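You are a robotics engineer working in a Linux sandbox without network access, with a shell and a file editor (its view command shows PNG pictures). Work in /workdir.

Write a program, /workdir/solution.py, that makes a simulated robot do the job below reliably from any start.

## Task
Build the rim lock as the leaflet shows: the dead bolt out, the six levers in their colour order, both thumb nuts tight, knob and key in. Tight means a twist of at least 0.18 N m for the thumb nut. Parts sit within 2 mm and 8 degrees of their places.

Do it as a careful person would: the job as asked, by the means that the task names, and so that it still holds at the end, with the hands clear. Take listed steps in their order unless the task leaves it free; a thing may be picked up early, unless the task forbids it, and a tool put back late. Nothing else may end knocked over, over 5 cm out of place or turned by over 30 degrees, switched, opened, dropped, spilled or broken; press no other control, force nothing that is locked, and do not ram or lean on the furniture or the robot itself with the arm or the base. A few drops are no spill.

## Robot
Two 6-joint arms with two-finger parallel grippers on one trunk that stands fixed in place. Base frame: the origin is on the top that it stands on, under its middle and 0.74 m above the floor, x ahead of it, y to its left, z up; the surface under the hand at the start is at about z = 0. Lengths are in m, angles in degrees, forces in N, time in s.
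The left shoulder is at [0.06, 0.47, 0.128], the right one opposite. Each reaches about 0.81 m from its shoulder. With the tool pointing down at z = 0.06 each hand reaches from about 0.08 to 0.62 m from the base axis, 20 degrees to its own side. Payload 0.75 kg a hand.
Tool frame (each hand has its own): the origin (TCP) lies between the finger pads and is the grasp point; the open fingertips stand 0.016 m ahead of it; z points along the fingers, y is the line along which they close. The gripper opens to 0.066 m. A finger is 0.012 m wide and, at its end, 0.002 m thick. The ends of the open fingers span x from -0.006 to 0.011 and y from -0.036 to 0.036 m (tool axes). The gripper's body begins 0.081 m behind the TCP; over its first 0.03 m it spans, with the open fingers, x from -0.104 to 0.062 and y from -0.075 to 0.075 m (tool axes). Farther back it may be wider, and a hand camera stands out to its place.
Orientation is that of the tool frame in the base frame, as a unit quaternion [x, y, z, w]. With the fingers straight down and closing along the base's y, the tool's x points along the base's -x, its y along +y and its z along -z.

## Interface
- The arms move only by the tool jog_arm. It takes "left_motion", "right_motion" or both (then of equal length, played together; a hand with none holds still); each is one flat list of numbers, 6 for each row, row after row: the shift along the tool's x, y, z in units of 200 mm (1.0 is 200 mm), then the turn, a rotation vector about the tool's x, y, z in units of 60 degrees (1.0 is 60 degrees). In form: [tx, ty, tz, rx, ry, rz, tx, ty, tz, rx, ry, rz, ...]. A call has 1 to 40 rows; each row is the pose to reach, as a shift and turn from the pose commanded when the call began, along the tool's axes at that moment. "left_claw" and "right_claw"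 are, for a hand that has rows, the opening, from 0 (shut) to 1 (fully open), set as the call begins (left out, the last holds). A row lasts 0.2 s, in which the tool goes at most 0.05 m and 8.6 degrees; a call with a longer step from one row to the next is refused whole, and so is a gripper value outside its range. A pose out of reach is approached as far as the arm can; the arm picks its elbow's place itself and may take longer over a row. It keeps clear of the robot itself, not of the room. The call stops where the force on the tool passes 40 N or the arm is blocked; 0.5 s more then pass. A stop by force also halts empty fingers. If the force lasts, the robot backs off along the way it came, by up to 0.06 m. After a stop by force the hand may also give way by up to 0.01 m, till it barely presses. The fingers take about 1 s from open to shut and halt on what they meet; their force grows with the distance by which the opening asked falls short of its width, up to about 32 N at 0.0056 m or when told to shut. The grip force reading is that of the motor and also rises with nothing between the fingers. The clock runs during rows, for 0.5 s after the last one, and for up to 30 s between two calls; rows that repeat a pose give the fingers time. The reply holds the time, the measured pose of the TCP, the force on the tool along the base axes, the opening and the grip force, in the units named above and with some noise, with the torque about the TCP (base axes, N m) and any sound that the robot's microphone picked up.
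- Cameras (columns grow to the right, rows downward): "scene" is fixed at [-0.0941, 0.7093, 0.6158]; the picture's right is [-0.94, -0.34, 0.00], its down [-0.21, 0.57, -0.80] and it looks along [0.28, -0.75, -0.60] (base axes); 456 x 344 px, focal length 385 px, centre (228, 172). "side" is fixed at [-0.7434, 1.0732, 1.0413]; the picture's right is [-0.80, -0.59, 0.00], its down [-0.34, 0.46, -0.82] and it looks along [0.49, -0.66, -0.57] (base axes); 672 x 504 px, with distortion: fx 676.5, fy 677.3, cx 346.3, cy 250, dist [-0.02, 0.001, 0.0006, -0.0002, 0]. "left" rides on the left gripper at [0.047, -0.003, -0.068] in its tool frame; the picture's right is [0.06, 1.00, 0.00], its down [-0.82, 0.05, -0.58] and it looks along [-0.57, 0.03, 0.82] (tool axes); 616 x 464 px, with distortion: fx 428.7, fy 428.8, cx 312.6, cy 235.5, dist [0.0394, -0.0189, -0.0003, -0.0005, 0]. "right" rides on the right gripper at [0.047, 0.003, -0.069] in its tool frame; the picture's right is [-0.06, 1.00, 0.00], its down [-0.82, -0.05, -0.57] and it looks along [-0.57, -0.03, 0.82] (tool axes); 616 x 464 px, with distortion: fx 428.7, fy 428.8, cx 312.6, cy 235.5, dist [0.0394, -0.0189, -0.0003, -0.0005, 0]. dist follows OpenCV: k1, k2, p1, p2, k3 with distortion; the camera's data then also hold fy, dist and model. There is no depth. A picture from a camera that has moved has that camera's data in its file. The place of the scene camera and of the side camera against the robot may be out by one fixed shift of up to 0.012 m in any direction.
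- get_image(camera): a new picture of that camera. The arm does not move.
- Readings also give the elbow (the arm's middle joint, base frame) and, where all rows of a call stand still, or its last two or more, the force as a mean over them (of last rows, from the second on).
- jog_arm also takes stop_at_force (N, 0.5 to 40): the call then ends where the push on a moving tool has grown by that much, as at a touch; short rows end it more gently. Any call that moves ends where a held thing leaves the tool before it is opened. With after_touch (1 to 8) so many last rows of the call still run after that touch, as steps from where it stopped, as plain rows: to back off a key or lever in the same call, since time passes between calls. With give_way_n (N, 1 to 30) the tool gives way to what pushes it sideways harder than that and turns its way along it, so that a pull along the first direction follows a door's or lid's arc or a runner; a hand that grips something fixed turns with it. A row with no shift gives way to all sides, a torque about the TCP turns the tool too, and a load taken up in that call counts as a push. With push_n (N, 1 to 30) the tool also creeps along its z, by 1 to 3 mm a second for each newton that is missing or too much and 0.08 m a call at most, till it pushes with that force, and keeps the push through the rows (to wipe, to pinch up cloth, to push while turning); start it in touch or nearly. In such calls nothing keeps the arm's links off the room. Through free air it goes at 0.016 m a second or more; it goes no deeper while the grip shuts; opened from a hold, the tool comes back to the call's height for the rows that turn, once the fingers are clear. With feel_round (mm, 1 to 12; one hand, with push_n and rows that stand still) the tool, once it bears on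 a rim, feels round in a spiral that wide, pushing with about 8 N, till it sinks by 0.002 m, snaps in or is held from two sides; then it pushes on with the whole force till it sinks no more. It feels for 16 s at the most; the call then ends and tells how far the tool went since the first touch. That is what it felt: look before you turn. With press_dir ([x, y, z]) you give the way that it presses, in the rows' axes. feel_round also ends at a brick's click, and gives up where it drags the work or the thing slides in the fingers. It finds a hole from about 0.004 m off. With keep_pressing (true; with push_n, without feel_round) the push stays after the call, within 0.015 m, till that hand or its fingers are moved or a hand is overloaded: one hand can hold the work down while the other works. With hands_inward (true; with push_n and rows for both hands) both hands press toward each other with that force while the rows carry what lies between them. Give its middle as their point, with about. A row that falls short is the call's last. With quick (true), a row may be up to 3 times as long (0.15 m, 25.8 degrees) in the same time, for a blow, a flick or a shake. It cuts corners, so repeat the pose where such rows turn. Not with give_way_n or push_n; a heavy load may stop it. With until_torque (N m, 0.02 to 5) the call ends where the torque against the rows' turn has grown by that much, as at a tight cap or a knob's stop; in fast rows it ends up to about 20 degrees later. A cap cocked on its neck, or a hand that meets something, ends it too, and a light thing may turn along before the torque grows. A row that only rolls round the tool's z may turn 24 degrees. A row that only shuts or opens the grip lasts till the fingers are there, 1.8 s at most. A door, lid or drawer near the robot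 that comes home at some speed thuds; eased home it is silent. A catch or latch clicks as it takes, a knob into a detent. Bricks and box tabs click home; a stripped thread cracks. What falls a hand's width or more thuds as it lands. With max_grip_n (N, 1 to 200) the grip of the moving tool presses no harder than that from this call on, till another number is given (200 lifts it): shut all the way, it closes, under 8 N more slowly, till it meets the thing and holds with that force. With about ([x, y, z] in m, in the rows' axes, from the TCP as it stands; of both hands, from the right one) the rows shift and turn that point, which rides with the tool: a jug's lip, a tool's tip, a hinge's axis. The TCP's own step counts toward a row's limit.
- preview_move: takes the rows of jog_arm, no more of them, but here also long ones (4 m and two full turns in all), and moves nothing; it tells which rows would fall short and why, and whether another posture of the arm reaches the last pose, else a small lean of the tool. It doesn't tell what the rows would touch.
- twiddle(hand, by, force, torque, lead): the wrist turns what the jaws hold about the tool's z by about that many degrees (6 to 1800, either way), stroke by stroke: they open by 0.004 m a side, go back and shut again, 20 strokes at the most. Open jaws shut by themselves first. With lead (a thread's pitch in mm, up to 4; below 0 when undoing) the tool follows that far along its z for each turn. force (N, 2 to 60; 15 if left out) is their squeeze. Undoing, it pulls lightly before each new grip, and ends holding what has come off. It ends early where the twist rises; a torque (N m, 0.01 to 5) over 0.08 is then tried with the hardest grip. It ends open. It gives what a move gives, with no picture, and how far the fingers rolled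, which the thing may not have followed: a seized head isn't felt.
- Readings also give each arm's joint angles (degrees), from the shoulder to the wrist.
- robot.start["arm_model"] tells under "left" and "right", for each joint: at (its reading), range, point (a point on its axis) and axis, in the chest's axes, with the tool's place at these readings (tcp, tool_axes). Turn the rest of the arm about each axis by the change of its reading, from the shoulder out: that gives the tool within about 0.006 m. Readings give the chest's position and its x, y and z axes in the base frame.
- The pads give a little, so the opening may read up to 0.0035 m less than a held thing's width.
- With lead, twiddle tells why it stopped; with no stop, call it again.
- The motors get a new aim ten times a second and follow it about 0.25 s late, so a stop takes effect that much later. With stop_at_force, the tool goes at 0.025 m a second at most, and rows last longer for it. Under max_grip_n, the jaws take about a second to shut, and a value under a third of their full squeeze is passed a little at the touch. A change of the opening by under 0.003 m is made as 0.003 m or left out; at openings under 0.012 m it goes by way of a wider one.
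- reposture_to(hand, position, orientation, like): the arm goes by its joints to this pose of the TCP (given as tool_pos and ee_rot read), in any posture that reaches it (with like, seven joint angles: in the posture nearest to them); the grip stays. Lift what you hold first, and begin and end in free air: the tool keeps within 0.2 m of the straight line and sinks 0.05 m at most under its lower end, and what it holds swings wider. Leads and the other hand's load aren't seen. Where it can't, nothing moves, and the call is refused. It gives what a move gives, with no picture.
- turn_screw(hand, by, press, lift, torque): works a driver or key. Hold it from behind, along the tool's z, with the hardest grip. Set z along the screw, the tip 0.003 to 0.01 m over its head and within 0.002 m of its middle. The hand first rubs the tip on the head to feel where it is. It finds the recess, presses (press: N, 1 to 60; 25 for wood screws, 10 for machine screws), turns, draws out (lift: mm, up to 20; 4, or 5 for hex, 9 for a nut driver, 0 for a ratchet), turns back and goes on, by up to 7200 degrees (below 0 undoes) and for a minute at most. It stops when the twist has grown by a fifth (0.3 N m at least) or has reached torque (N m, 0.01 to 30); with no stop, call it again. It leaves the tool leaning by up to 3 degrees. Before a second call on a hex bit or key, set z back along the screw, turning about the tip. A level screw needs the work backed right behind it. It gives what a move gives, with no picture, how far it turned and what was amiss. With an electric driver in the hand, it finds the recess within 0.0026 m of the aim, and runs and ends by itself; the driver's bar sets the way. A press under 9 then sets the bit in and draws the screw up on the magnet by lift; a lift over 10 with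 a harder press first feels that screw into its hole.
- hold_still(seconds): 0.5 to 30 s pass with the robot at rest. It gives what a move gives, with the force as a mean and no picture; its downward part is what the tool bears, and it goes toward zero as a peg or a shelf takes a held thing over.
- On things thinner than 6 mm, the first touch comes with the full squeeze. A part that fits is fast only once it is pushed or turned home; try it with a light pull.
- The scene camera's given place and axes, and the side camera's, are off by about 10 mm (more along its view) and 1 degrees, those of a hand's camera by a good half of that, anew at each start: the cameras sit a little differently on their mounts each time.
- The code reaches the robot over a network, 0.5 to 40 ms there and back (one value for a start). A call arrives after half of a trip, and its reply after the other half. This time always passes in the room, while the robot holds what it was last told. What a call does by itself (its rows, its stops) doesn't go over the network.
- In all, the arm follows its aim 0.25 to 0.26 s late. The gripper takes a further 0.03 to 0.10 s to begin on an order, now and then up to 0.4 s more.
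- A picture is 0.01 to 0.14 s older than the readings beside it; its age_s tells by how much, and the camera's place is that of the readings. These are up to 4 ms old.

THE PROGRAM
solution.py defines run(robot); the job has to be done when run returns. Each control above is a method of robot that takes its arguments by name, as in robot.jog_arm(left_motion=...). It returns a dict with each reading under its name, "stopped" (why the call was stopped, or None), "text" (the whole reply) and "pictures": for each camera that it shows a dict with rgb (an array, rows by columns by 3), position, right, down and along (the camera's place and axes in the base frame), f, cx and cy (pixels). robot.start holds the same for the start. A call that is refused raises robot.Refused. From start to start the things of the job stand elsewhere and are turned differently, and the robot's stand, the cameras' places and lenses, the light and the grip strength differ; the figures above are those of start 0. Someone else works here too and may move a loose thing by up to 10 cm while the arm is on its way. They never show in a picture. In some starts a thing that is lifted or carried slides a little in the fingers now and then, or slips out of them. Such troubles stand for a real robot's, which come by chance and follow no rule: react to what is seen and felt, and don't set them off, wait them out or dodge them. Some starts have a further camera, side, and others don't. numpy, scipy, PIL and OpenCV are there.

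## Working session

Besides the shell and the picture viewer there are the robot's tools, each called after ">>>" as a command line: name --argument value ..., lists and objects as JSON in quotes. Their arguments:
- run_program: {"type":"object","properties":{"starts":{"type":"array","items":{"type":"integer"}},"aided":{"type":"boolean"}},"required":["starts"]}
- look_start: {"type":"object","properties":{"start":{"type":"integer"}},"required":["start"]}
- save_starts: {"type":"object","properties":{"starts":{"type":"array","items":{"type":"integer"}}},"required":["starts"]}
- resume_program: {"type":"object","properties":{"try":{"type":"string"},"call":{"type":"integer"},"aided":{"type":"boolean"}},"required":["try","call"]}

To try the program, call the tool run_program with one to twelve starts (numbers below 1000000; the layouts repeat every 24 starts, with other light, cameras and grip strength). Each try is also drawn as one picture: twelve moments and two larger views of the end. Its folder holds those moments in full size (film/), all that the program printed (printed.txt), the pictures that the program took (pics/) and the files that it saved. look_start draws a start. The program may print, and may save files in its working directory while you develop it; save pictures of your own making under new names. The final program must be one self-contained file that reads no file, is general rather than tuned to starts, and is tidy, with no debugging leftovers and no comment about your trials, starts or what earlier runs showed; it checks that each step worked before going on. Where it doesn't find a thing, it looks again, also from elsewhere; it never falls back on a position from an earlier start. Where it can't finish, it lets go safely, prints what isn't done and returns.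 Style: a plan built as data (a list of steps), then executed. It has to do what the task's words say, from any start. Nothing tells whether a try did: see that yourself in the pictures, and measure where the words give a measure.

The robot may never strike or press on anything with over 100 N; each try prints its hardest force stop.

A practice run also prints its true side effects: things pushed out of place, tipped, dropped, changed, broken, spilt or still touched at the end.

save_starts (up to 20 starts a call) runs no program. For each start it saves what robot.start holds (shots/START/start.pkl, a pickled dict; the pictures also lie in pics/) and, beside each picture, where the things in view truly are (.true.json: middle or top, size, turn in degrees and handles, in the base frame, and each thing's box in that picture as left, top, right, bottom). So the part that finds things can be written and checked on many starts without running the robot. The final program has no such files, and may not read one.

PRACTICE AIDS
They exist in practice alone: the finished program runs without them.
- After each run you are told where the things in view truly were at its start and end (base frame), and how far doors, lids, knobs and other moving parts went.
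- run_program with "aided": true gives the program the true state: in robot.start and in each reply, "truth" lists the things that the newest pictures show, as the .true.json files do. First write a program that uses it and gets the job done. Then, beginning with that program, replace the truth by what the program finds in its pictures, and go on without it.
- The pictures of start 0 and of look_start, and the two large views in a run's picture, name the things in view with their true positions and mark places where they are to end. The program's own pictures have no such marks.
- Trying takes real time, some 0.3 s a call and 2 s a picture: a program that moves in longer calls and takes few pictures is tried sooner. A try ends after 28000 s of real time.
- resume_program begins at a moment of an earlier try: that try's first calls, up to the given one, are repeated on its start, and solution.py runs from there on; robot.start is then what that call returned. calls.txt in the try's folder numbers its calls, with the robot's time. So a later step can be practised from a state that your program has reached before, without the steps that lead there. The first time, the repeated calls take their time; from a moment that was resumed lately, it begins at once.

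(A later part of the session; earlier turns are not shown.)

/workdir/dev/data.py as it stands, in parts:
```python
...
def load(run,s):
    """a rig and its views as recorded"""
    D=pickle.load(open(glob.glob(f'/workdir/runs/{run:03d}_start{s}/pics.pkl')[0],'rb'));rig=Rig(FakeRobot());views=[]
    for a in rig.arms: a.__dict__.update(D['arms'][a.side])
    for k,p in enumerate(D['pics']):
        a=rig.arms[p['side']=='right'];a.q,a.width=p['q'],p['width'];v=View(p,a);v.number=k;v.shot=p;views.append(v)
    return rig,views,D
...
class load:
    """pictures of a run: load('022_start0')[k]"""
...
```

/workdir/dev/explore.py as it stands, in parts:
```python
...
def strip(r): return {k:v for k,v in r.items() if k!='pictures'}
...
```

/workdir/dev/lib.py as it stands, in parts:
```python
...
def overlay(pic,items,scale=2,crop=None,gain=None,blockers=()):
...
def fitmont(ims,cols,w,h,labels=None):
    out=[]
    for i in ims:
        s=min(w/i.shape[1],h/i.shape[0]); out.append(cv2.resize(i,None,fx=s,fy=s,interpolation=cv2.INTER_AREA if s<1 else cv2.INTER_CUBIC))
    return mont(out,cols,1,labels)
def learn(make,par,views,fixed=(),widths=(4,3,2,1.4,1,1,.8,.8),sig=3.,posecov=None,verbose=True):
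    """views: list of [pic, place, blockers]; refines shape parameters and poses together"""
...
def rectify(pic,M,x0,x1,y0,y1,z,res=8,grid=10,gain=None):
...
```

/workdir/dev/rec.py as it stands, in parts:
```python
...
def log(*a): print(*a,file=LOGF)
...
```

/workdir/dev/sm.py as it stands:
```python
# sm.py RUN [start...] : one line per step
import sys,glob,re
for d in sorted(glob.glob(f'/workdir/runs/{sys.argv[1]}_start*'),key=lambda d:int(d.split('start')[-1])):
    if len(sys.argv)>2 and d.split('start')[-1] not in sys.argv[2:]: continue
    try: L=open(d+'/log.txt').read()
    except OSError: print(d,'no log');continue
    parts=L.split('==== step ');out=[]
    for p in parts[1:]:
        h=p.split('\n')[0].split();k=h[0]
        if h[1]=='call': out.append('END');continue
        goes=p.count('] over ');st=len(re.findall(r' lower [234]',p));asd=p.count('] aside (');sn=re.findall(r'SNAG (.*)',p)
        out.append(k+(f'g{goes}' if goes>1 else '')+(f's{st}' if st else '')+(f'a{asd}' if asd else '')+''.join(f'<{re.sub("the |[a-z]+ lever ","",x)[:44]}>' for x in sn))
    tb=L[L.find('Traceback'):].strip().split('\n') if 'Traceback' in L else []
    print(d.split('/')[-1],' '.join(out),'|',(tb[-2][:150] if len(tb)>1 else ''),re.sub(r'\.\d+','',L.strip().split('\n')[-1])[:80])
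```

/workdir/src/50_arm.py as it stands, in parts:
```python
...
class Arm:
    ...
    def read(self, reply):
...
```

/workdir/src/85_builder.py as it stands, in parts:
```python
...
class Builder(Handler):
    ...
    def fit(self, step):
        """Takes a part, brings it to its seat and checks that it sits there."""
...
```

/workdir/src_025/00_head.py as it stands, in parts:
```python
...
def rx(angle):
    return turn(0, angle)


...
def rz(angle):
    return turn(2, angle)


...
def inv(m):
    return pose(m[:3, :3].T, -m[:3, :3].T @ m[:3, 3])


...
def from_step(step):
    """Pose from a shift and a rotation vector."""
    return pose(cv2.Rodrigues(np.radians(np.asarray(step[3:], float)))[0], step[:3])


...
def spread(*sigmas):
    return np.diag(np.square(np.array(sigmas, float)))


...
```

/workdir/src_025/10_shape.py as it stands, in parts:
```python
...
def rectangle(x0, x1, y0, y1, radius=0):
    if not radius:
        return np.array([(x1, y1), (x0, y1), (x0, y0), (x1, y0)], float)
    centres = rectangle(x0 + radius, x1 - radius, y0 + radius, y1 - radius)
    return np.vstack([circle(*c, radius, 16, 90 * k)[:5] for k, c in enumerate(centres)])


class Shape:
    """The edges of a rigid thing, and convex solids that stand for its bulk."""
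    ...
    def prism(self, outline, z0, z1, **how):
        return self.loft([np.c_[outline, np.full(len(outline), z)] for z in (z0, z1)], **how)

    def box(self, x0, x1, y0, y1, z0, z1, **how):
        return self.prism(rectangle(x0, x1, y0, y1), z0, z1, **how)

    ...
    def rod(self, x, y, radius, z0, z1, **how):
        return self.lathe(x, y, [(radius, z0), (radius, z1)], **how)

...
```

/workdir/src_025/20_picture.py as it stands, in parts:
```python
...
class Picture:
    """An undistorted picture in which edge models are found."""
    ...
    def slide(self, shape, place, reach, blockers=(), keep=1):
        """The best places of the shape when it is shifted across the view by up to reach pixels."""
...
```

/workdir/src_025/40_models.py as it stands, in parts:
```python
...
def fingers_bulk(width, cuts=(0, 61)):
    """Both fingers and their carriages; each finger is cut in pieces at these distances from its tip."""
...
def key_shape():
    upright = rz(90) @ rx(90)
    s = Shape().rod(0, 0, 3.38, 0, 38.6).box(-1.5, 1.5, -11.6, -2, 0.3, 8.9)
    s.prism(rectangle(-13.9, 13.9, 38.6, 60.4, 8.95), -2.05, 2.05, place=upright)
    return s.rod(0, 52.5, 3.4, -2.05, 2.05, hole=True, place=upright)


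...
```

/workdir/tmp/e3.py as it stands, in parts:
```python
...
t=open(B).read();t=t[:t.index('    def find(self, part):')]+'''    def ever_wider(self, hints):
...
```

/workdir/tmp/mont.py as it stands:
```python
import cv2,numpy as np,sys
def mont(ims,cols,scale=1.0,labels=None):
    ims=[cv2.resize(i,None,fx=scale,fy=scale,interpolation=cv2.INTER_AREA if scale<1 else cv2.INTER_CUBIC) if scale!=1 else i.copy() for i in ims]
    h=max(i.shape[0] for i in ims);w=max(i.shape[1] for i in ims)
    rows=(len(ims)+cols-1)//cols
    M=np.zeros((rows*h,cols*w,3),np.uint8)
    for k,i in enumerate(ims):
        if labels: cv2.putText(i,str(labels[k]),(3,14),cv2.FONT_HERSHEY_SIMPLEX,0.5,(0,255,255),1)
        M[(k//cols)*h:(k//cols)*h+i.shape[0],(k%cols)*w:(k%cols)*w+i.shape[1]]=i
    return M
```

```bash
cd /workdir; python3 dev/sm.py 026 | cut -c1-330; sed -n '/==== step 19/,/==== step 20/p' runs/026_start17/log.txt | cut -c1-150 | head -70; sed -n '/==== step 20/,$p' runs/026_start22/log.txt | cut -c1-150 | grep -v '  lower' | head -60
```

```text
026_start3 8 10 11 13s1<follower is not where it was> 14 16 17 18<arm was stopped: stopped in row 7 (right han> 19s3 20 END |  cpu 70 real 635
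026_start12 8a1 10s1 11 13s2a1 14 16 17 18 19g3s9 20 END |  cpu 272 real 1299
026_start17 8 10 11 13 14 16 17 18 19g3s6<key does not sit right><there is no way to take key><there is no way to take key><there is no way to take key><there is no way to take key><there is no way to take key><there is no way to take key><there is no way to take key><GAVE UP> 20 END | ==== step 21 call 421 cpu 121 real 898
026_start19 8g2<key bush does not sit right> 10 11 13 14 16 17 18 19s3 20 END |  cpu 81 real 750
026_start20 8 10s5 11 13 14 16 17 18a1 19g2s6 20 END |  cpu 67 real 750
026_start22 8<there is no free way for left hand><there is no free way for left hand> 10 11 13 14 16 17 18 19s4 20<arm was stopped: stopped in row 7 (left hand><GAVE UP> END | ==== step 21 call 461 cpu 287 real 1134
==== step 19 key call 254 cpu 69 real 475
[254 p59] move ('right', np.float64(0.3), 18.1, 0, 10.1, 0, 0, 0)
[254 p59] - None
[257 p60] key 0.63 190 [ 0.82  0.04  1.47 -0.13  0.09  0.01]
[261 p60] before grip [ 0.05 -0.   -0.08 -0.42 -0.17 -0.18] 0 [-0.1 -1.3  1.7]
[263 p60] after grip [ 0.88 -0.3  -0.08 -0.31 -0.03 -0.21] 3.5
[266 p61] in hand 0.6 0.62 0.6 169 [ 0.22 -0.07 -0.59  0.16 -0.21  0.18]
[266 p61] case 0.62 193 [ 0.39  0.73 -0.12  0.09  0.05  0.11]
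[266 p61] cover 0.84 154 [ 0.4  -0.54 -0.03  0.    0.01  0.13]
[268 p61] over [ -0.28   0.3  -18.51  -0.17   0.73  -0.  ] 0 10
[269 p61]   lower 0 [  0.33  -0.26 -17.67  -0.34   0.33  -0.02] [1.7 4.  4.2]
[270 p61]   lower 1 [  1.28  -0.18 -17.6   -0.3    0.13   0.01] [-0.5  0.4  8.4]
[272 p61]   lower 2 [  1.27  -0.17 -17.64  -0.29   0.18   0.  ] [ 0.1 -2.3  5.3]
[274 p61]   lower 3 [  2.1   -0.62 -17.75  -0.42  -0.01  -0.02] [-0.4 -1.4  3.7]
[276 p61]   lower 4 [  1.56  -1.18 -17.53  -0.52   0.07  -0.06] [ 0.3 -3.2  3.1]
[278 p61]   lower 5 [  0.71   0.85 -17.65  -0.06   0.33   0.05] [ 0.2 -2.1  2.7]
[281 p61]   lower 6 [  1.44  -0.27 -17.57  -0.29   0.17   0.12] [-0.3 -4.6  3. ]
[283 p61]   lower 7 [  1.46  -1.68 -17.38  -0.67   0.18  -0.01] [-1.4 -3.2  2.9]
[285 p61]   lower 8 [  0.6    1.88 -17.24   0.01  -0.32   0.01] [1.  4.  5.1]
[288 p61]   lower 9 [  1.51   0.21 -17.45  -0.54  -0.47   0.06] [-0.3 -3.6  3.3]
[290 p62] in hand 0.63 0.6 0.63 145 [-0.51  0.01 -0.03 -0.   -3.33  0.15]
[290 p62] case 0.58 198 [-0.4  -0.2  -0.16 -0.06  0.01 -0.04]
[290 p62] cover 0.82 146 [-0.   -0.04  0.   -0.02 -0.01  0.02]
[295 p62] over [  1.61   0.37 -20.82  -2.77  -0.2   -0.06] 0 10
[296 p62]   lower 0 [ -0.24  -0.6  -19.24  -2.97   0.34  -0.17] [-1.1 -3.2 -0.1]
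[297 p62]   lower 0 [ -0.66  -0.38 -17.42  -2.92   0.57  -0.19] [-2.  -3.5  0.1]
[298 p62]   lower 0 [ -0.11  -0.49 -17.46  -2.94   0.45  -0.18] [-0.6 -3.9  2.8]
[299 p62]   lower 1 [ -0.05  -0.48 -17.38  -2.94   0.44  -0.19] [ 0.5 -2.9  3. ]
[301 p62]   lower 2 [  0.54  -0.93 -17.53  -2.66   0.31  -0.09] [-0.3 -1.   4.1]
[303 p62]   lower 3 [  0.49  -0.16 -17.5   -2.55   0.32  -0.12] [-1.3 -4.7  2.2]
[305 p62]   lower 4 [  2.35  -1.24 -17.57  -2.77  -0.07   0.19] [ 0.1 -2.3  1.8]
[307 p62]   lower 5 [  0.77   0.55 -17.81  -2.37   0.28  -0.05] [ 0.  -0.2  0.7]
[310 p62]   lower 6 [  0.56  -0.04 -17.36  -2.34   0.46  -0.01] [-0.6 -3.   3.5]
[312 p62]   lower 7 [  1.63  -1.22 -17.38  -2.67   0.23  -0.08] [-0.8 -1.   5.4]
[314 p62]   lower 8 [  1.11   1.21 -17.58  -2.07   0.36  -0.24] [-0.4 -2.8  4.1]
[317 p62]   lower 9 [  1.94  -0.03 -17.32  -2.24   0.5    0.44] [-0.5 -1.   7.6]
[319 p63] in hand 0.48 0.47 0.6 70 [ -1.97  -0.47  -1.48   2.48 -33.66   0.4 ]
[319 p63] case 0.55 227 [-0.15 -0.05 -0.18 -0.04  0.05  0.09]
[319 p63] cover 0.69 182 [ 0.01 -0.   -0.   -0.02 -0.01 -0.03]
[321 p64] in hand 0.65 0.59 0.65 50 [-0.8   0.09  0.58 -0.76 -2.92  0.01]
[321 p64] case 0.56 146 [ 0.15 -0.38 -0.21 -0.06 -0.05  0.35]
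[321 p64] cover 0.57 141 [ 0.03  0.08 -0.02  0.   -0.01  0.04]
[322 p64] over [  0.63  -0.79 -19.85  -1.92  -0.81   0.01] 0 10
[323 p64]   lower 0 [  0.52  -1.03 -16.21  -1.8   -0.36   0.34] [-1.  -2.4  0. ]
[324 p64]   lower 0 [ -1.2    0.07 -11.95  -1.43   0.25   0.08] [-2.1 -2.3 -0.1]
[325 p64]   lower 0 [-0.68 -0.15 -5.38 -1.32  0.35 -0.1 ] [-1.4 -2.9  0.4]
[326 p64]   lower 0 [ 0.46 -0.99 -1.14 -1.69 -0.16  0.03] [1.5 2.  0.3]
[327 p64]   lower 0 [-0.13 -0.8  -0.58 -1.66 -0.05  0.05] [1.1 3.  1.2]
[331 p65] case 0.55 199 [-0.47  0.26 -0.59  0.01 -0.1  -0.39]
[331 p65] key 0.25 145 [-0.17  0.65 -0.04 -0.84  0.08 -0.03]
[334 p66] case 0.72 487 [ 0.02 -0.33  0.3   0.14 -0.04 -0.09]
[334 p66] key 0.06 206 [ 2.14  0.64  0.77 -2.15  3.36 -2.98]
[334 p66] SNAG the key does not sit right
[338 p67] case 0.74 483 [ 0.16 -0.52  0.33  0.11 -0.07 -0.09]
[338 p67] key 0.09 201 [-1.53 -2.04 -0.89  7.09 -1.44 -1.31]
[340 p68] inspect key 1 False False
[343 p69] inspect key 2 0.61 [ 161.33   38.81    4.14  110.07   31.82 -110.58]
[343 p69] SNAG there is no way to take the key
[347 p70] inspect key 1 False False
[350 p71] inspect key 2 0.59 [  77.26  -13.25    4.18 -109.61  -31.51 -108.01]
[350 p71] SNAG there is no way to take the key
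[354 p72] inspect key 1 False False
[357 p73] inspect key 2 0.56 [  76.54  -11.85    3.63 -111.12  -29.05 -110.11]
[357 p73] SNAG there is no way to take the key
[361 p74] inspect key 1 False False
[364 p75] inspect key 2 0.58 [  76.79  -12.68    3.78 -109.98  -31.   -108.65]
[364 p75] SNAG there is no way to take the key
[368 p76] inspect key 1 False False
[371 p77] inspect key 2 0.57 [  76.49  -11.83    3.8  -111.06  -28.87 -110.3 ]
[371 p77] SNAG there is no way to take the key
==== step 20 knob call 315 cpu 165 real 807
[318 p70] inspect knob 1 False False
[320 p71] inspect knob 2 0.66 [-39.22 272.7    0.78   0.25   0.16  96.16]
[320 p71] move ('left', np.float64(1.4), 53.8, 0, 45.8, 0, 24, 24)
[320 p71] - None
[323 p72] knob 0.76 353 [ 0.19 -0.79  1.34 -0.05 -0.28  1.47]
[330 p72] before grip [-0.68  0.8  -0.39  0.32 -0.69 -0.17] 0 [1.6 0.5 0.9]
[332 p72] after grip [ 0.49  1.96  0.63  0.26 -0.25 -0.39] 38.0
   call 334 jog_arm stopped in row 7 (left hand): the held thing left the tool; the commanded pose is now the measured one stopped in row 7 (left hand
[335 p72] SNAG the arm was stopped: stopped in row 7 (left hand): the held thing left the tool; the commanded pose is now the measured one
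[339 p73] inspect knob 1 False False
[342 p74] inspect knob 2 None None
[344 p75] inspect knob 3 None None
Traceback (most recent call last):
  File "solution.py", line 2400, in run
    try: b.carry_out(step)
         ~~~~~~~~~~~^^^^^^
  File "solution.py", line 2230, in carry_out
    return step.action(self, step)
           ~~~~~~~~~~~^^^^^^^^^^^^
  File "solution.py", line 2170, in fit
    self.bench.find(part)
    ~~~~~~~~~~~~~~~^^^^^^
  File "solution.py", line 1648, in find
    raise Lost(f"the {part.name} was not found")
<run_path>.Lost: the knob was not found

[461 p126] SNAG GAVE UP
  truth knob follower [0.089, 0.014, 0.021] 89.0 0
  truth door knob [-0.061, 0.12, 0.033] 114.0 175
==== step 21 call 461
cpu 287.314604722 real 1134.7845828533173
```

```bash
cd /workdir && cat dev/pv.py; python3 dev/pv.py 026_start17 61o 62o 63o 64o 65 69
```

```text
# pv.py run idx... : pictures of a run with believed places overlaid (append r for raw)
exec(open('/workdir/dev/data.py').read())
K=kinds();D=load(sys.argv[1]);ims=[];lab=[]
for a in sys.argv[2:]:
    k=int(a.rstrip('rzo'));p=D[k];pic=Picture(p);items=[]
    if 'o' in a:
        items=[(K[n].shape if n in K else case_shape(),inv(p['cam'])@M) for n,M in p['places'] if M is not None and (n in K or n=='case') and not(p['held'] and p['held'][0]==n) and np.linalg.norm((inv(p['cam'])@M)[:3,3])<250]
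        if p['held']: items.append((K[p['held'][0]].shape,inv(p['Y'])@p['held'][1]))
    ims.append(overlay(pic,items,2,(130,40,490,312) if 'z' in a else None));lab.append(a)
n=len(ims);cols=1 if n==1 else 2 if n<=4 else 3;w=1500//cols if n>1 else 1100
cv2.imwrite('/workdir/tmp/a.png',fitmont(ims,cols,w,w*3//4,lab))
```

View /workdir/tmp/a.png

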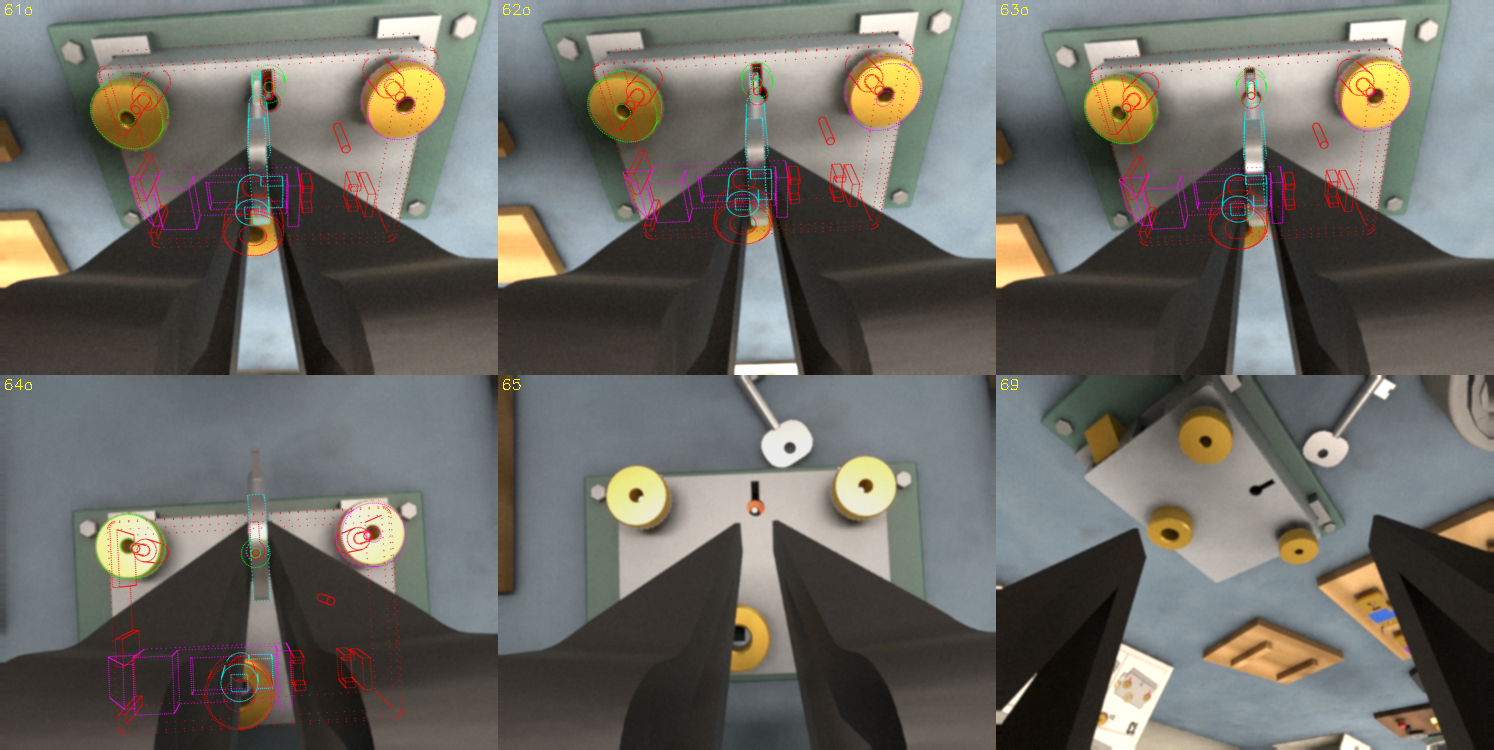

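```bash
cd /workdir && cat dev/tx.py; python3 dev/tx.py 026_start17 266 290 right; grep -h "in hand" runs/02[2-6]*/log.txt | wc -l; python3 - <<'E'
import glob,re
for f in sorted(glob.glob('/workdir/runs/02[1-6]_*/log.txt')):
    step=None;first=True
    for l in open(f):
        if l.startswith('===='): step=' '.join(l.split()[3:5])
        if 'after grip' in l: first=True
        if 'in hand' in l:
            v=[float(x) for x in re.findall(r'-?\d+\.\d*',l.split('[')[-1])]
            if max(abs(x) for x in v[:3])>1.5 or max(abs(x) for x in v[3:])>2.2: print(f.split('/')[-2],step,'FIRST' if first else '     ',l.strip())
            first=False
E
```

```text
# tx.py RUN from to : brief readings of calls
import sys,glob,re
d=sorted(glob.glob(f'/workdir/runs/{sys.argv[1]}*'),key=len)[0];T=open(d+'/texts.txt').read()
for m in re.finditer(r'^(\d+) (\w+) (.*?)(?=^\d+ \w+ |\Z)',T,re.S|re.M):
    if int(sys.argv[2])<=int(m[1])<=int(sys.argv[3]):
        g=lambda k:(re.search(k+r': (.*)',m[3]) or [0,''])[1]
        s=sys.argv[4]
        print(m[1],m[2],g('time_s'),g(s+'_tool_pos'),g(s+'_contact_force'),g(s+'_grip_width'),g(s+'_gripper_force'),' | '.join(l for l in m[3].split('\n') if l.strip() and not l.startswith(('left','right','chest','time_s')))[:150])
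266 get_image      taken
267 jog_arm 484.8 [0.165, -0.0167, 0.0962] [0.1, 2.5, -1.4] 0.0035 33.3 
268 jog_arm 485.9 [0.1652, -0.0168, 0.097] [0.5, 2.4, -2.8] 0.0035 32.7 
269 jog_arm 487.0 [0.1656, -0.0166, 0.0961] [1.7, 4.0, 4.2] 0.0035 33.0 
270 jog_arm 488.0 [0.1656, -0.0158, 0.096] [-0.5, 0.4, 8.4] 0.0035 33.2 
271 jog_arm 489.1 [0.1656, -0.0158, 0.096] [0.1, -3.1, 5.7] 0.0035 33.3 
272 jog_arm 493.0 [0.1656, -0.0157, 0.096] [0.1, -2.3, 5.3] 0.0035 33.5 
273 jog_arm 494.3 [0.1654, -0.0176, 0.0992] [1.5, 2.9, -1.3] 0.0035 33.0 
274 jog_arm 495.6 [0.1659, -0.0151, 0.0961] [-0.4, -1.4, 3.7] 0.0035 32.6 
275 jog_arm 497.0 [0.1659, -0.0174, 0.0983] [-0.2, 1.9, -2.4] 0.0035 32.9 
276 jog_arm 498.3 [0.1664, -0.0156, 0.0959] [0.3, -3.2, 3.1] 0.0035 33.2 
277 jog_arm 499.6 [0.1648, -0.0167, 0.0986] [0.8, 2.7, -1.8] 0.0035 33.0 
278 jog_arm 500.9 [0.1648, -0.0162, 0.0961] [0.2, -2.1, 2.7] 0.0035 32.8 
279 jog_arm 502.2 [0.165, -0.0165, 0.0999] [1.2, 4.3, -1.2] 0.0035 33.1 
280 jog_arm 503.6 [0.1655, -0.016, 0.0961] [-1.2, -4.9, 2.2] 0.0035 32.7 
281 jog_arm 507.5 [0.1657, -0.0156, 0.096] [-0.3, -4.6, 3.0] 0.0035 33.2 
282 jog_arm 508.8 [0.1663, -0.0165, 0.1] [0.3, 4.6, -1.2] 0.0035 32.7 
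283 jog_arm 510.1 [0.1667, -0.0156, 0.0958] [-1.4, -3.2, 2.9] 0.0035 32.8 
284 jog_arm 511.4 [0.1645, -0.017, 0.0985] [0.9, 3.2, -1.1] 0.0035 32.7 
285 jog_arm 512.8 [0.1638, -0.017, 0.0956] [1.0, 4.0, 5.1] 0.0035 33.3 
286 jog_arm 514.1 [0.1657, -0.0177, 0.0988] [1.3, 4.1, -1.8] 0.0035 32.7 
287 jog_arm 515.4 [0.1658, -0.0159, 0.0958] [0.2, 0.5, 3.4] 0.0035 33.1 
288 jog_arm 519.3 [0.165, -0.0162, 0.0958] [-0.3, -3.6, 3.3] 0.0035 32.8 
289 jog_arm 520.5 [0.1643, -0.0182, 0.1047] [-0.5, 0.1, -2.3] 0.0035 32.5 
290 get_image      taken
243
021_start0 cover call FIRST [137 p35] in hand 0.63 0.63 0.63 307 [ 0.18  0.04  1.69 -0.9  -2.57 -0.17]
022_start0 packing washer FIRST [312 p69] in hand 0.64 0.59 0.64 80 [ 0.01 -0.02  0.04 -0.2  -2.67 -0.11]
022_start0 latch spring FIRST [367 p76] in hand 0.48 0.56 0.56 77 [-1.31 -0.47  1.81  0.55  2.07  0.66]
022_start0 latch spring       [382 p77] in hand 0.57 0.57 0.57 77 [-1.06 -0.08  1.76 -0.17 -4.32 -1.56]
022_start0 cover call FIRST [448 p85] in hand 0.68 0.68 0.68 308 [-0.1  -0.01  2.28 -0.59 -3.06 -0.08]
022_start1 packing washer FIRST [272 p56] in hand 0.64 0.64 0.64 80 [ 0.41  0.07 -0.01 -0.48 -2.54  0.13]
022_start1 cover call FIRST [390 p71] in hand 0.59 0.7 0.7 349 [-1.01  0.1  -2.01 -0.2  -3.01  5.94]
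022_start16 white lever FIRST [123 p37] in hand 0.89 0.89 0.89 112 [ 0.23 -0.21 -0.13 -0.16 -3.29  0.82]
022_start6 latch spring FIRST [350 p68] in hand 0.41 0.54 0.54 80 [-0.92 -0.25  1.39 -1.81  2.57  0.1 ]
023_start16 latch spring FIRST [352 p68] in hand 0.48 0.48 0.48 79 [ 0.22 -0.16  0.09 -0.01  3.16 -0.75]
023_start4 key bush FIRST [259 p53] in hand 0.87 0.84 0.87 45 [-0.16  0.09 -1.   -0.17 -3.6   0.19]
023_start4 packing washer FIRST [306 p60] in hand 0.58 0.61 0.58 81 [ 0.15  0.14 -0.5   0.33  2.72 -0.05]
023_start4 latch spring FIRST [359 p67] in hand 0.43 0.47 0.43 79 [-0.04  0.09  0.07 -0.03 -2.96 -1.04]
023_start4 follower call       [407 p73] in hand 0.86 0.86 0.86 145 [ 0.05  0.05 -0.1  -0.07 -4.52  0.95]
025_start1 latch call FIRST [109 p34] in hand 0.67 0.67 0.67 521 [-0.23 -0.06  1.89  0.33  2.71  0.14]
025_start1 latch call       [129 p35] in hand 0.42 0.51 0.51 518 [ 2.96 -0.03 -0.11 -2.03  6.81  0.23]
025_start1 latch call       [131 p36] in hand 0.5 0.49 0.69 485 [-3.2   0.03 -0.72  0.36  3.35 -0.22]
025_start1 cover call FIRST [276 p54] in hand 0.74 0.74 0.74 360 [-0.22  0.18  1.85 -0.69 -2.55 -0.1 ]
025_start13 knob call FIRST [364 p72] in hand 0.78 0.78 0.78 358 [-0.01 -0.05  0.41  0.78 -0.06  2.71]
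025_start16 follower call       [251 p59] in hand 0.59 0.6 0.59 142 [ 0.02 -0.08  0.04  0.64 -4.25  0.46]
025_start16 follower call       [271 p60] in hand 0.59 0.54 0.59 130 [ 0.02 -0.03 -0.1   0.2  -6.7   1.21]
025_start16 follower call       [294 p62] in hand 0.48 0.52 0.85 76 [ -0.09  -0.05  -0.47   0.11 -16.66   2.66]
025_start16 follower call       [319 p64] in hand 0.84 0.82 0.84 79 [ 0.26  0.01 -0.4  -0.27 -4.29  0.47]
025_start16 thumb nut FIRST [450 p81] in hand 0.68 0.75 0.75 96 [ 0.19 -0.07 -1.34  4.08 -0.63  2.22]
025_start16 key call FIRST [533 p95] in hand 0.63 0.65 0.63 85 [-0.48  0.12  1.77  0.19  0.15 -0.16]
025_start16 knob call FIRST [563 p100] in hand 0.66 0.66 0.79 338 [ -0.24  -0.07   0.39 -12.59   0.05 -28.21]
025_start6 key call FIRST [320 p72] in hand 0.73 0.7 0.73 112 [ 0.1   0.04 -0.56  0.38 -2.4   0.19]
025_start6 key call       [333 p73] in hand 0.66 0.68 0.66 127 [ 0.1  -0.   -0.17 -0.42  2.35  0.1 ]
025_start8 cover call FIRST [358 p72] in hand 0.69 0.7 0.69 328 [ 0.02 -0.06  1.87 -0.34 -3.13 -0.57]
025_start8 key call       [460 p88] in hand 0.75 0.73 0.75 141 [-0.28 -0.02 -0.02 -0.32 -3.1   0.13]
026_start12 key bush FIRST [85 p31] in hand 0.64 0.81 0.81 49 [ 3.71 -0.01 -6.16  0.2  -1.43 -0.01]
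026_start12 knob call FIRST [500 p107] in hand 0.6 0.6 0.77 331 [  0.01  -0.25   0.19 -10.39   0.19 -24.71]
026_start17 key call       [290 p62] in hand 0.63 0.6 0.63 145 [-0.51  0.01 -0.03 -0.   -3.33  0.15]
026_start17 key call       [319 p63] in hand 0.48 0.47 0.6 70 [ -1.97  -0.47  -1.48   2.48 -33.66   0.4 ]
026_start17 key call       [321 p64] in hand 0.65 0.59 0.65 50 [-0.8   0.09  0.58 -0.76 -2.92  0.01]
026_start17 knob call FIRST [404 p85] in hand 0.57 0.58 0.69 365 [ 0.59 -0.38 -0.34  6.42  0.21 20.43]
026_start17 knob call       [406 p86] in hand 0.71 0.71 0.71 364 [ 0.01 -0.09  0.02  1.19  0.09  2.73]
026_start19 knob call FIRST [360 p72] in hand 0.57 0.59 0.74 328 [ -1.41   0.69   0.12 -15.67  -0.85 -33.11]
026_start20 knob call FIRST [366 p69] in hand 0.77 0.79 0.79 362 [0.2  0.13 0.23 0.55 0.   4.83]
026_start22 key bush FIRST [112 p37] in hand 0.64 0.76 0.76 62 [-0.89  0.04  2.3  -2.28 11.21 -0.78]
026_start22 cover call FIRST [201 p53] in hand 0.69 0.69 0.69 311 [ 0.05 -0.08  2.63 -0.68  3.05 -1.59]
```

```bash
cd /workdir && sed -n 30,80p dev/lib.py; cat > tmp/k1.py <<'E'
exec(open('/workdir/dev/data.py').read())
D=load('026_start17');sh=key_shape();ims=[]
P=from_step([76.79,-12.68,3.78,-109.98,-31.,-108.65])
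for k in (68,69,71,72):
    p=D[k];pic=Picture(p);bl=[(fingers_bulk(round(p['width'])),inv(p['Y']),1.5)]
    c=[pic.fit(sh,m,spread(3,3,3,3,3,3),bl,reach=8) for _,m in pic.slide(sh,inv(p['cam'])@P,24,bl,3)];f=max(c,key=lambda f:f.score);print(k,f.score)
    ims.append(overlay(pic,[(sh,f.place)],5,'auto',blockers=bl))
for k in (60,61,62,63):
    p=D[k];pic=Picture(p);ims.append(overlay(pic,[],5,(260,60,380,220) if k>60 else (240,60,400,280)))
cv2.imwrite('tmp/a.png',fitmont(ims,4,380,480))
E
python3 tmp/k1.py
```

```text
    par=dict(par);p0=dict(par);names=[k for k in par if k not in fixed]
    for width in widths:
        sh=make(par); alt=[make({**par,k:par[k]+.01}) for k in names]
        n=len(names);H=np.eye(n)/sig**2;g=np.array([(p0[k]-par[k])/sig**2 for k in names]);back=[];sc=[]
        for v in views:
            pic,M,bl=v[:3]
            i,a=pic.visible(sh,M,bl)
            if len(i)<8: back.append(None);sc.append(0);continue
            X,px,nr=pic.outline(sh,M,i,a)
            off,sure=pic.edges_near(px,nr,2.5*width+1)
            W=sure/(1+(off/width)**2)**2;b=W.argmax(1);r=np.arange(len(i));w=W[r,b]/(0.25+0.03*np.bincount(i)[i]);o=off[r,b]
            sc.append(np.mean(sure[r,b]*np.exp(-.5*(o/.9)**2)))
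            J=pic.rates(M,X,nr)
            S=np.stack([np.sum((pic.project(apply(M,s.points(i,a)))-px)*nr,1)/.01 for s in alt],1) if n else np.zeros((len(i),0))
            A=J.T@(J*w[:,None])+np.linalg.inv(spread(5,5,5,3,3,3) if posecov is None else posecov);B=J.T@(S*w[:,None]);Ai=np.linalg.inv(A);c=J.T@(w*o)
            H+=S.T@(S*w[:,None])-B.T@Ai@B;g+=S.T@(w*o)-B.T@Ai@c;back.append((Ai,B,c))
        d=np.linalg.solve(H,g) if n else np.zeros(0)
        for k,x in zip(names,d): par[k]+=x
        for v,bk in zip(views,back):
            if bk: v[1]=v[1]@from_step(bk[0]@(bk[2]-bk[1]@d))
    if verbose:
        sd=np.sqrt(np.diag(np.linalg.inv(H))) if n else []
        print(' '.join(f'{k}={par[k]:.2f}'+(f'(±{s:.1f})' if s>.15 else '') for k,s in zip(names,sd)));print('scores',np.round(sc,2))
    return par
def pnp(pic,X,u):
    K=np.array([[pic.focal[0],0,pic.centre[0]],[0,pic.focal[1],pic.centre[1]],[0,0,1]])
    ok,r,t=cv2.solvePnP(np.array(X,float),np.array(u,float),K,np.array([0.0394,-0.0189,-0.0003,-0.0005,0]),flags=cv2.SOLVEPNP_SQPNP)
    return pose(cv2.Rodrigues(r)[0],t.ravel())
def backproject(pic,M,u,z):
    Mi=inv(M);d=pic.rays(u)@Mi[:3,:3].T;e=Mi[:3,3]
    return e+d*((z-e[2])/d[...,2])[...,None]
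def rectify(pic,M,x0,x1,y0,y1,z,res=8,grid=10,gain=None):
    xs=np.arange(x0,x1,1/res);ys=np.arange(y1,y0,-1/res)
    G=np.stack([*np.meshgrid(xs,ys),np.full((len(ys),len(xs)),z)],-1)
    u=pic.project(apply(M,G)).astype(np.float32)
    im=cv2.remap(pic.rgb,u[...,0],u[...,1],cv2.INTER_CUBIC)[:,:,::-1]
    if gain is None: gain=min(3,235/np.percentile(im,98))
    im=np.ascontiguousarray(np.clip(im*gain,0,255).astype(np.uint8))
    if grid:
        for x in range(int(np.ceil(x0/grid))*grid,int(x1)+1,grid):
            cv2.putText(im,str(x),(int((x-x0)*res)-8,12),0,.4,(0,255,255),1)
            for y in range(int(np.ceil(y0/grid))*grid,int(y1)+1,grid): cv2.drawMarker(im,(int((x-x0)*res),int((y1-y)*res)),(0,0,255),cv2.MARKER_CROSS,5)
        for y in range(int(np.ceil(y0/grid))*grid,int(y1)+1,grid): cv2.putText(im,str(y),(0,int((y1-y)*res)+4),0,.4,(0,255,255),1)
    return im
def plot(series,w=900,h=330,title='',ylim=None,xlim=None):
    """series: (x,y,colour,radius or 0 for line)"""
    im=np.full((h,w,3),255,np.uint8)
    X=np.concatenate([s[0] for s in series]);Y=np.concatenate([s[1] for s in series])
    x0,x1=xlim or (X.min(),X.max());y0,y1=ylim or (Y.min(),Y.max())
    P=lambda x,y:(int(40+(x-x0)/(x1-x0+1e-9)*(w-50)),int(h-20-(y-y0)/(y1-y0+1e-9)*(h-35)))
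    for lo,hi,ax in((y0,y1,1),(x0,x1,0)):
68 0.9111195103793475
69 0.7003768196557087
71 0.6113375737288209
72 0.5802828464465138
```

View /workdir/tmp/a.png

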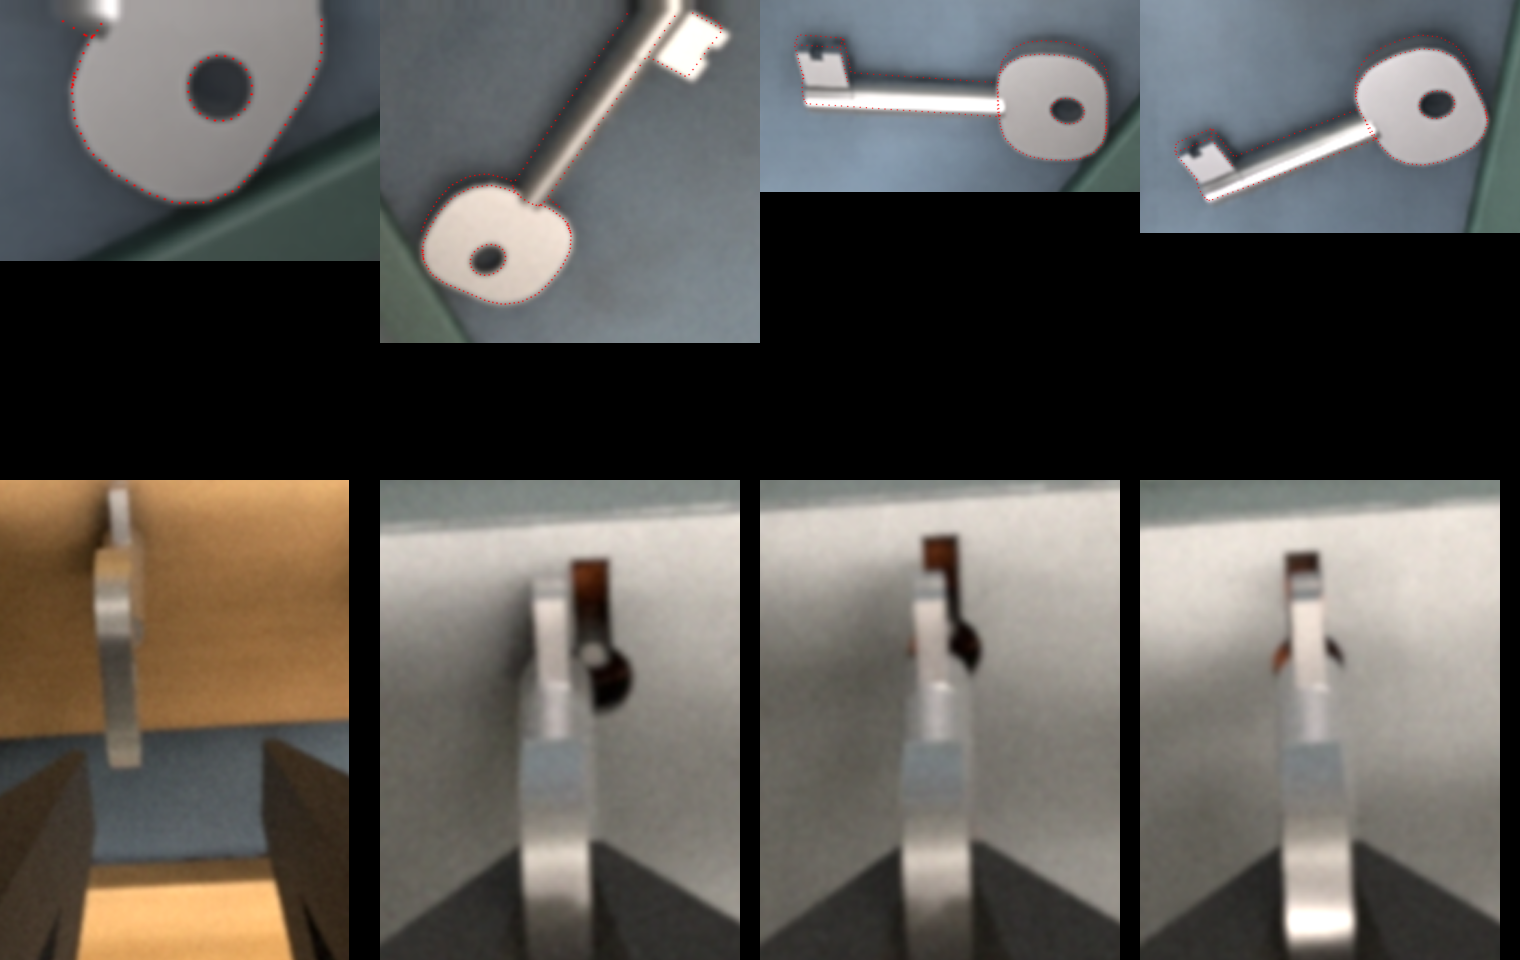

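```bash
cd /workdir && cat > tmp/k1.py <<'E'
exec(open('/workdir/dev/data.py').read())
D=load('026_start17');ims=[]
P=from_step([76.79,-12.68,3.78,-109.98,-31.,-108.65])
def make(p):
    upright = rz(90) @ rx(90)
    s = Shape().rod(0, 0, p['r'], p['z0'], 38.6).box(-p['bt'], p['bt'], p['by'], -2, p['b0'], p['b1'])
    s.prism(rectangle(-14, 14, 38.6, p['top'], p['cr']), -p['t'], p['t'], place=upright)
    return s.rod(0, p['hz'], p['hr'], -p['t'], p['t'], hole=True, place=upright)
par=dict(r=3.38,z0=0,bt=1.5,by=-12.3,b0=.3,b1=8.9,top=60.6,cr=9,t=2.05,hz=52.5,hr=3.4);V=[];sh=make(par)
for k in range(66,84):
    p=D[k];pic=Picture(p);bl=[(fingers_bulk(round(p['width'])),inv(p['Y']),1.5)]
    c=[pic.fit(sh,m,spread(3,3,3,3,3,3),bl,reach=8) for _,m in pic.slide(sh,inv(p['cam'])@P,24,bl,3)]
    if not c: continue
    f=max(c,key=lambda f:f.score);print(k,round(f.score,2),f.count,np.linalg.norm(f.place[:3,3]).round())
    if f.score>.45 and k<74: V.append([pic,f.place,bl])
par=learn(make,par,V)
for v in V[-6:]: ims.append(rectify(v[0],v[1]@rz(90)@rx(90),-17,17,-4,64,-1.5 if inv(v[1])[0,3]<0 else 1.5,res=12,grid=5))
cv2.imwrite('tmp/a.png',fitmont(ims[-4:],4,408,816))
E
python3 tmp/k1.py; python3 - <<'E'
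import json
for s in (0,5): print([t for t in json.load(open(f'/workdir/shots/{s}/pics/000_scene.true.json')) if 'key' in str(t)][:3] if isinstance(json.load(open(f'/workdir/shots/{s}/pics/000_scene.true.json')),list) else [t for t in json.load(open(f'/workdir/shots/{s}/pics/000_scene.true.json'))['things'] if 'key' in t['name']])
E
```

```text
66 0.99 52 179.0
67 0.99 37 179.0
68 0.91 101 204.0
69 0.71 261 226.0
70 0.56 289 171.0
71 0.6 285 210.0
72 0.57 292 208.0
73 0.6 294 192.0
74 0.6 294 191.0
75 0.57 292 210.0
76 0.57 292 208.0
77 0.6 294 193.0
78 0.6 294 193.0
79 0.54 292 212.0
80 0.58 292 208.0
81 0.61 294 192.0
r=3.74 z0=0.78(±0.2) bt=2.61 by=-10.69 b0=0.84(±0.2) b1=9.40(±0.2) top=60.17 cr=8.95 t=2.99 hz=52.30 hr=3.24
scores [0.99 0.99 0.91 0.75 0.58 0.72 0.7  0.7 ]
[{'name': 'key bush', 'centre': [0.262, -0.268, 0.017], 'size': [0.014, 0.014, 0.009], 'yaw': 88.0, 'tilt': 0, 'foot_top_z': [0.012, 0.021]}, {'name': 'pipe key', 'centre': [0.157, -0.23, 0.042], 'size': [0.007, 0.027, 0.06], 'yaw': -94.0, 'tilt': 0, 'foot_top_z': [0.012, 0.072], 'box': [256, 123, 265, 142]}]
[{'name': 'key bush', 'centre': [0.386, -0.184, 0.005], 'size': [0.014, 0.014, 0.009], 'yaw': 87.0, 'tilt': 0, 'foot_top_z': [0.0, 0.009], 'box': [331, 180, 338, 187]}, {'name': 'pipe key', 'centre': [0.152, -0.245, 0.042], 'size': [0.007, 0.027, 0.06], 'yaw': -101.0, 'tilt': 0, 'foot_top_z': [0.012, 0.072], 'box': [302, 219, 315, 249]}]
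```

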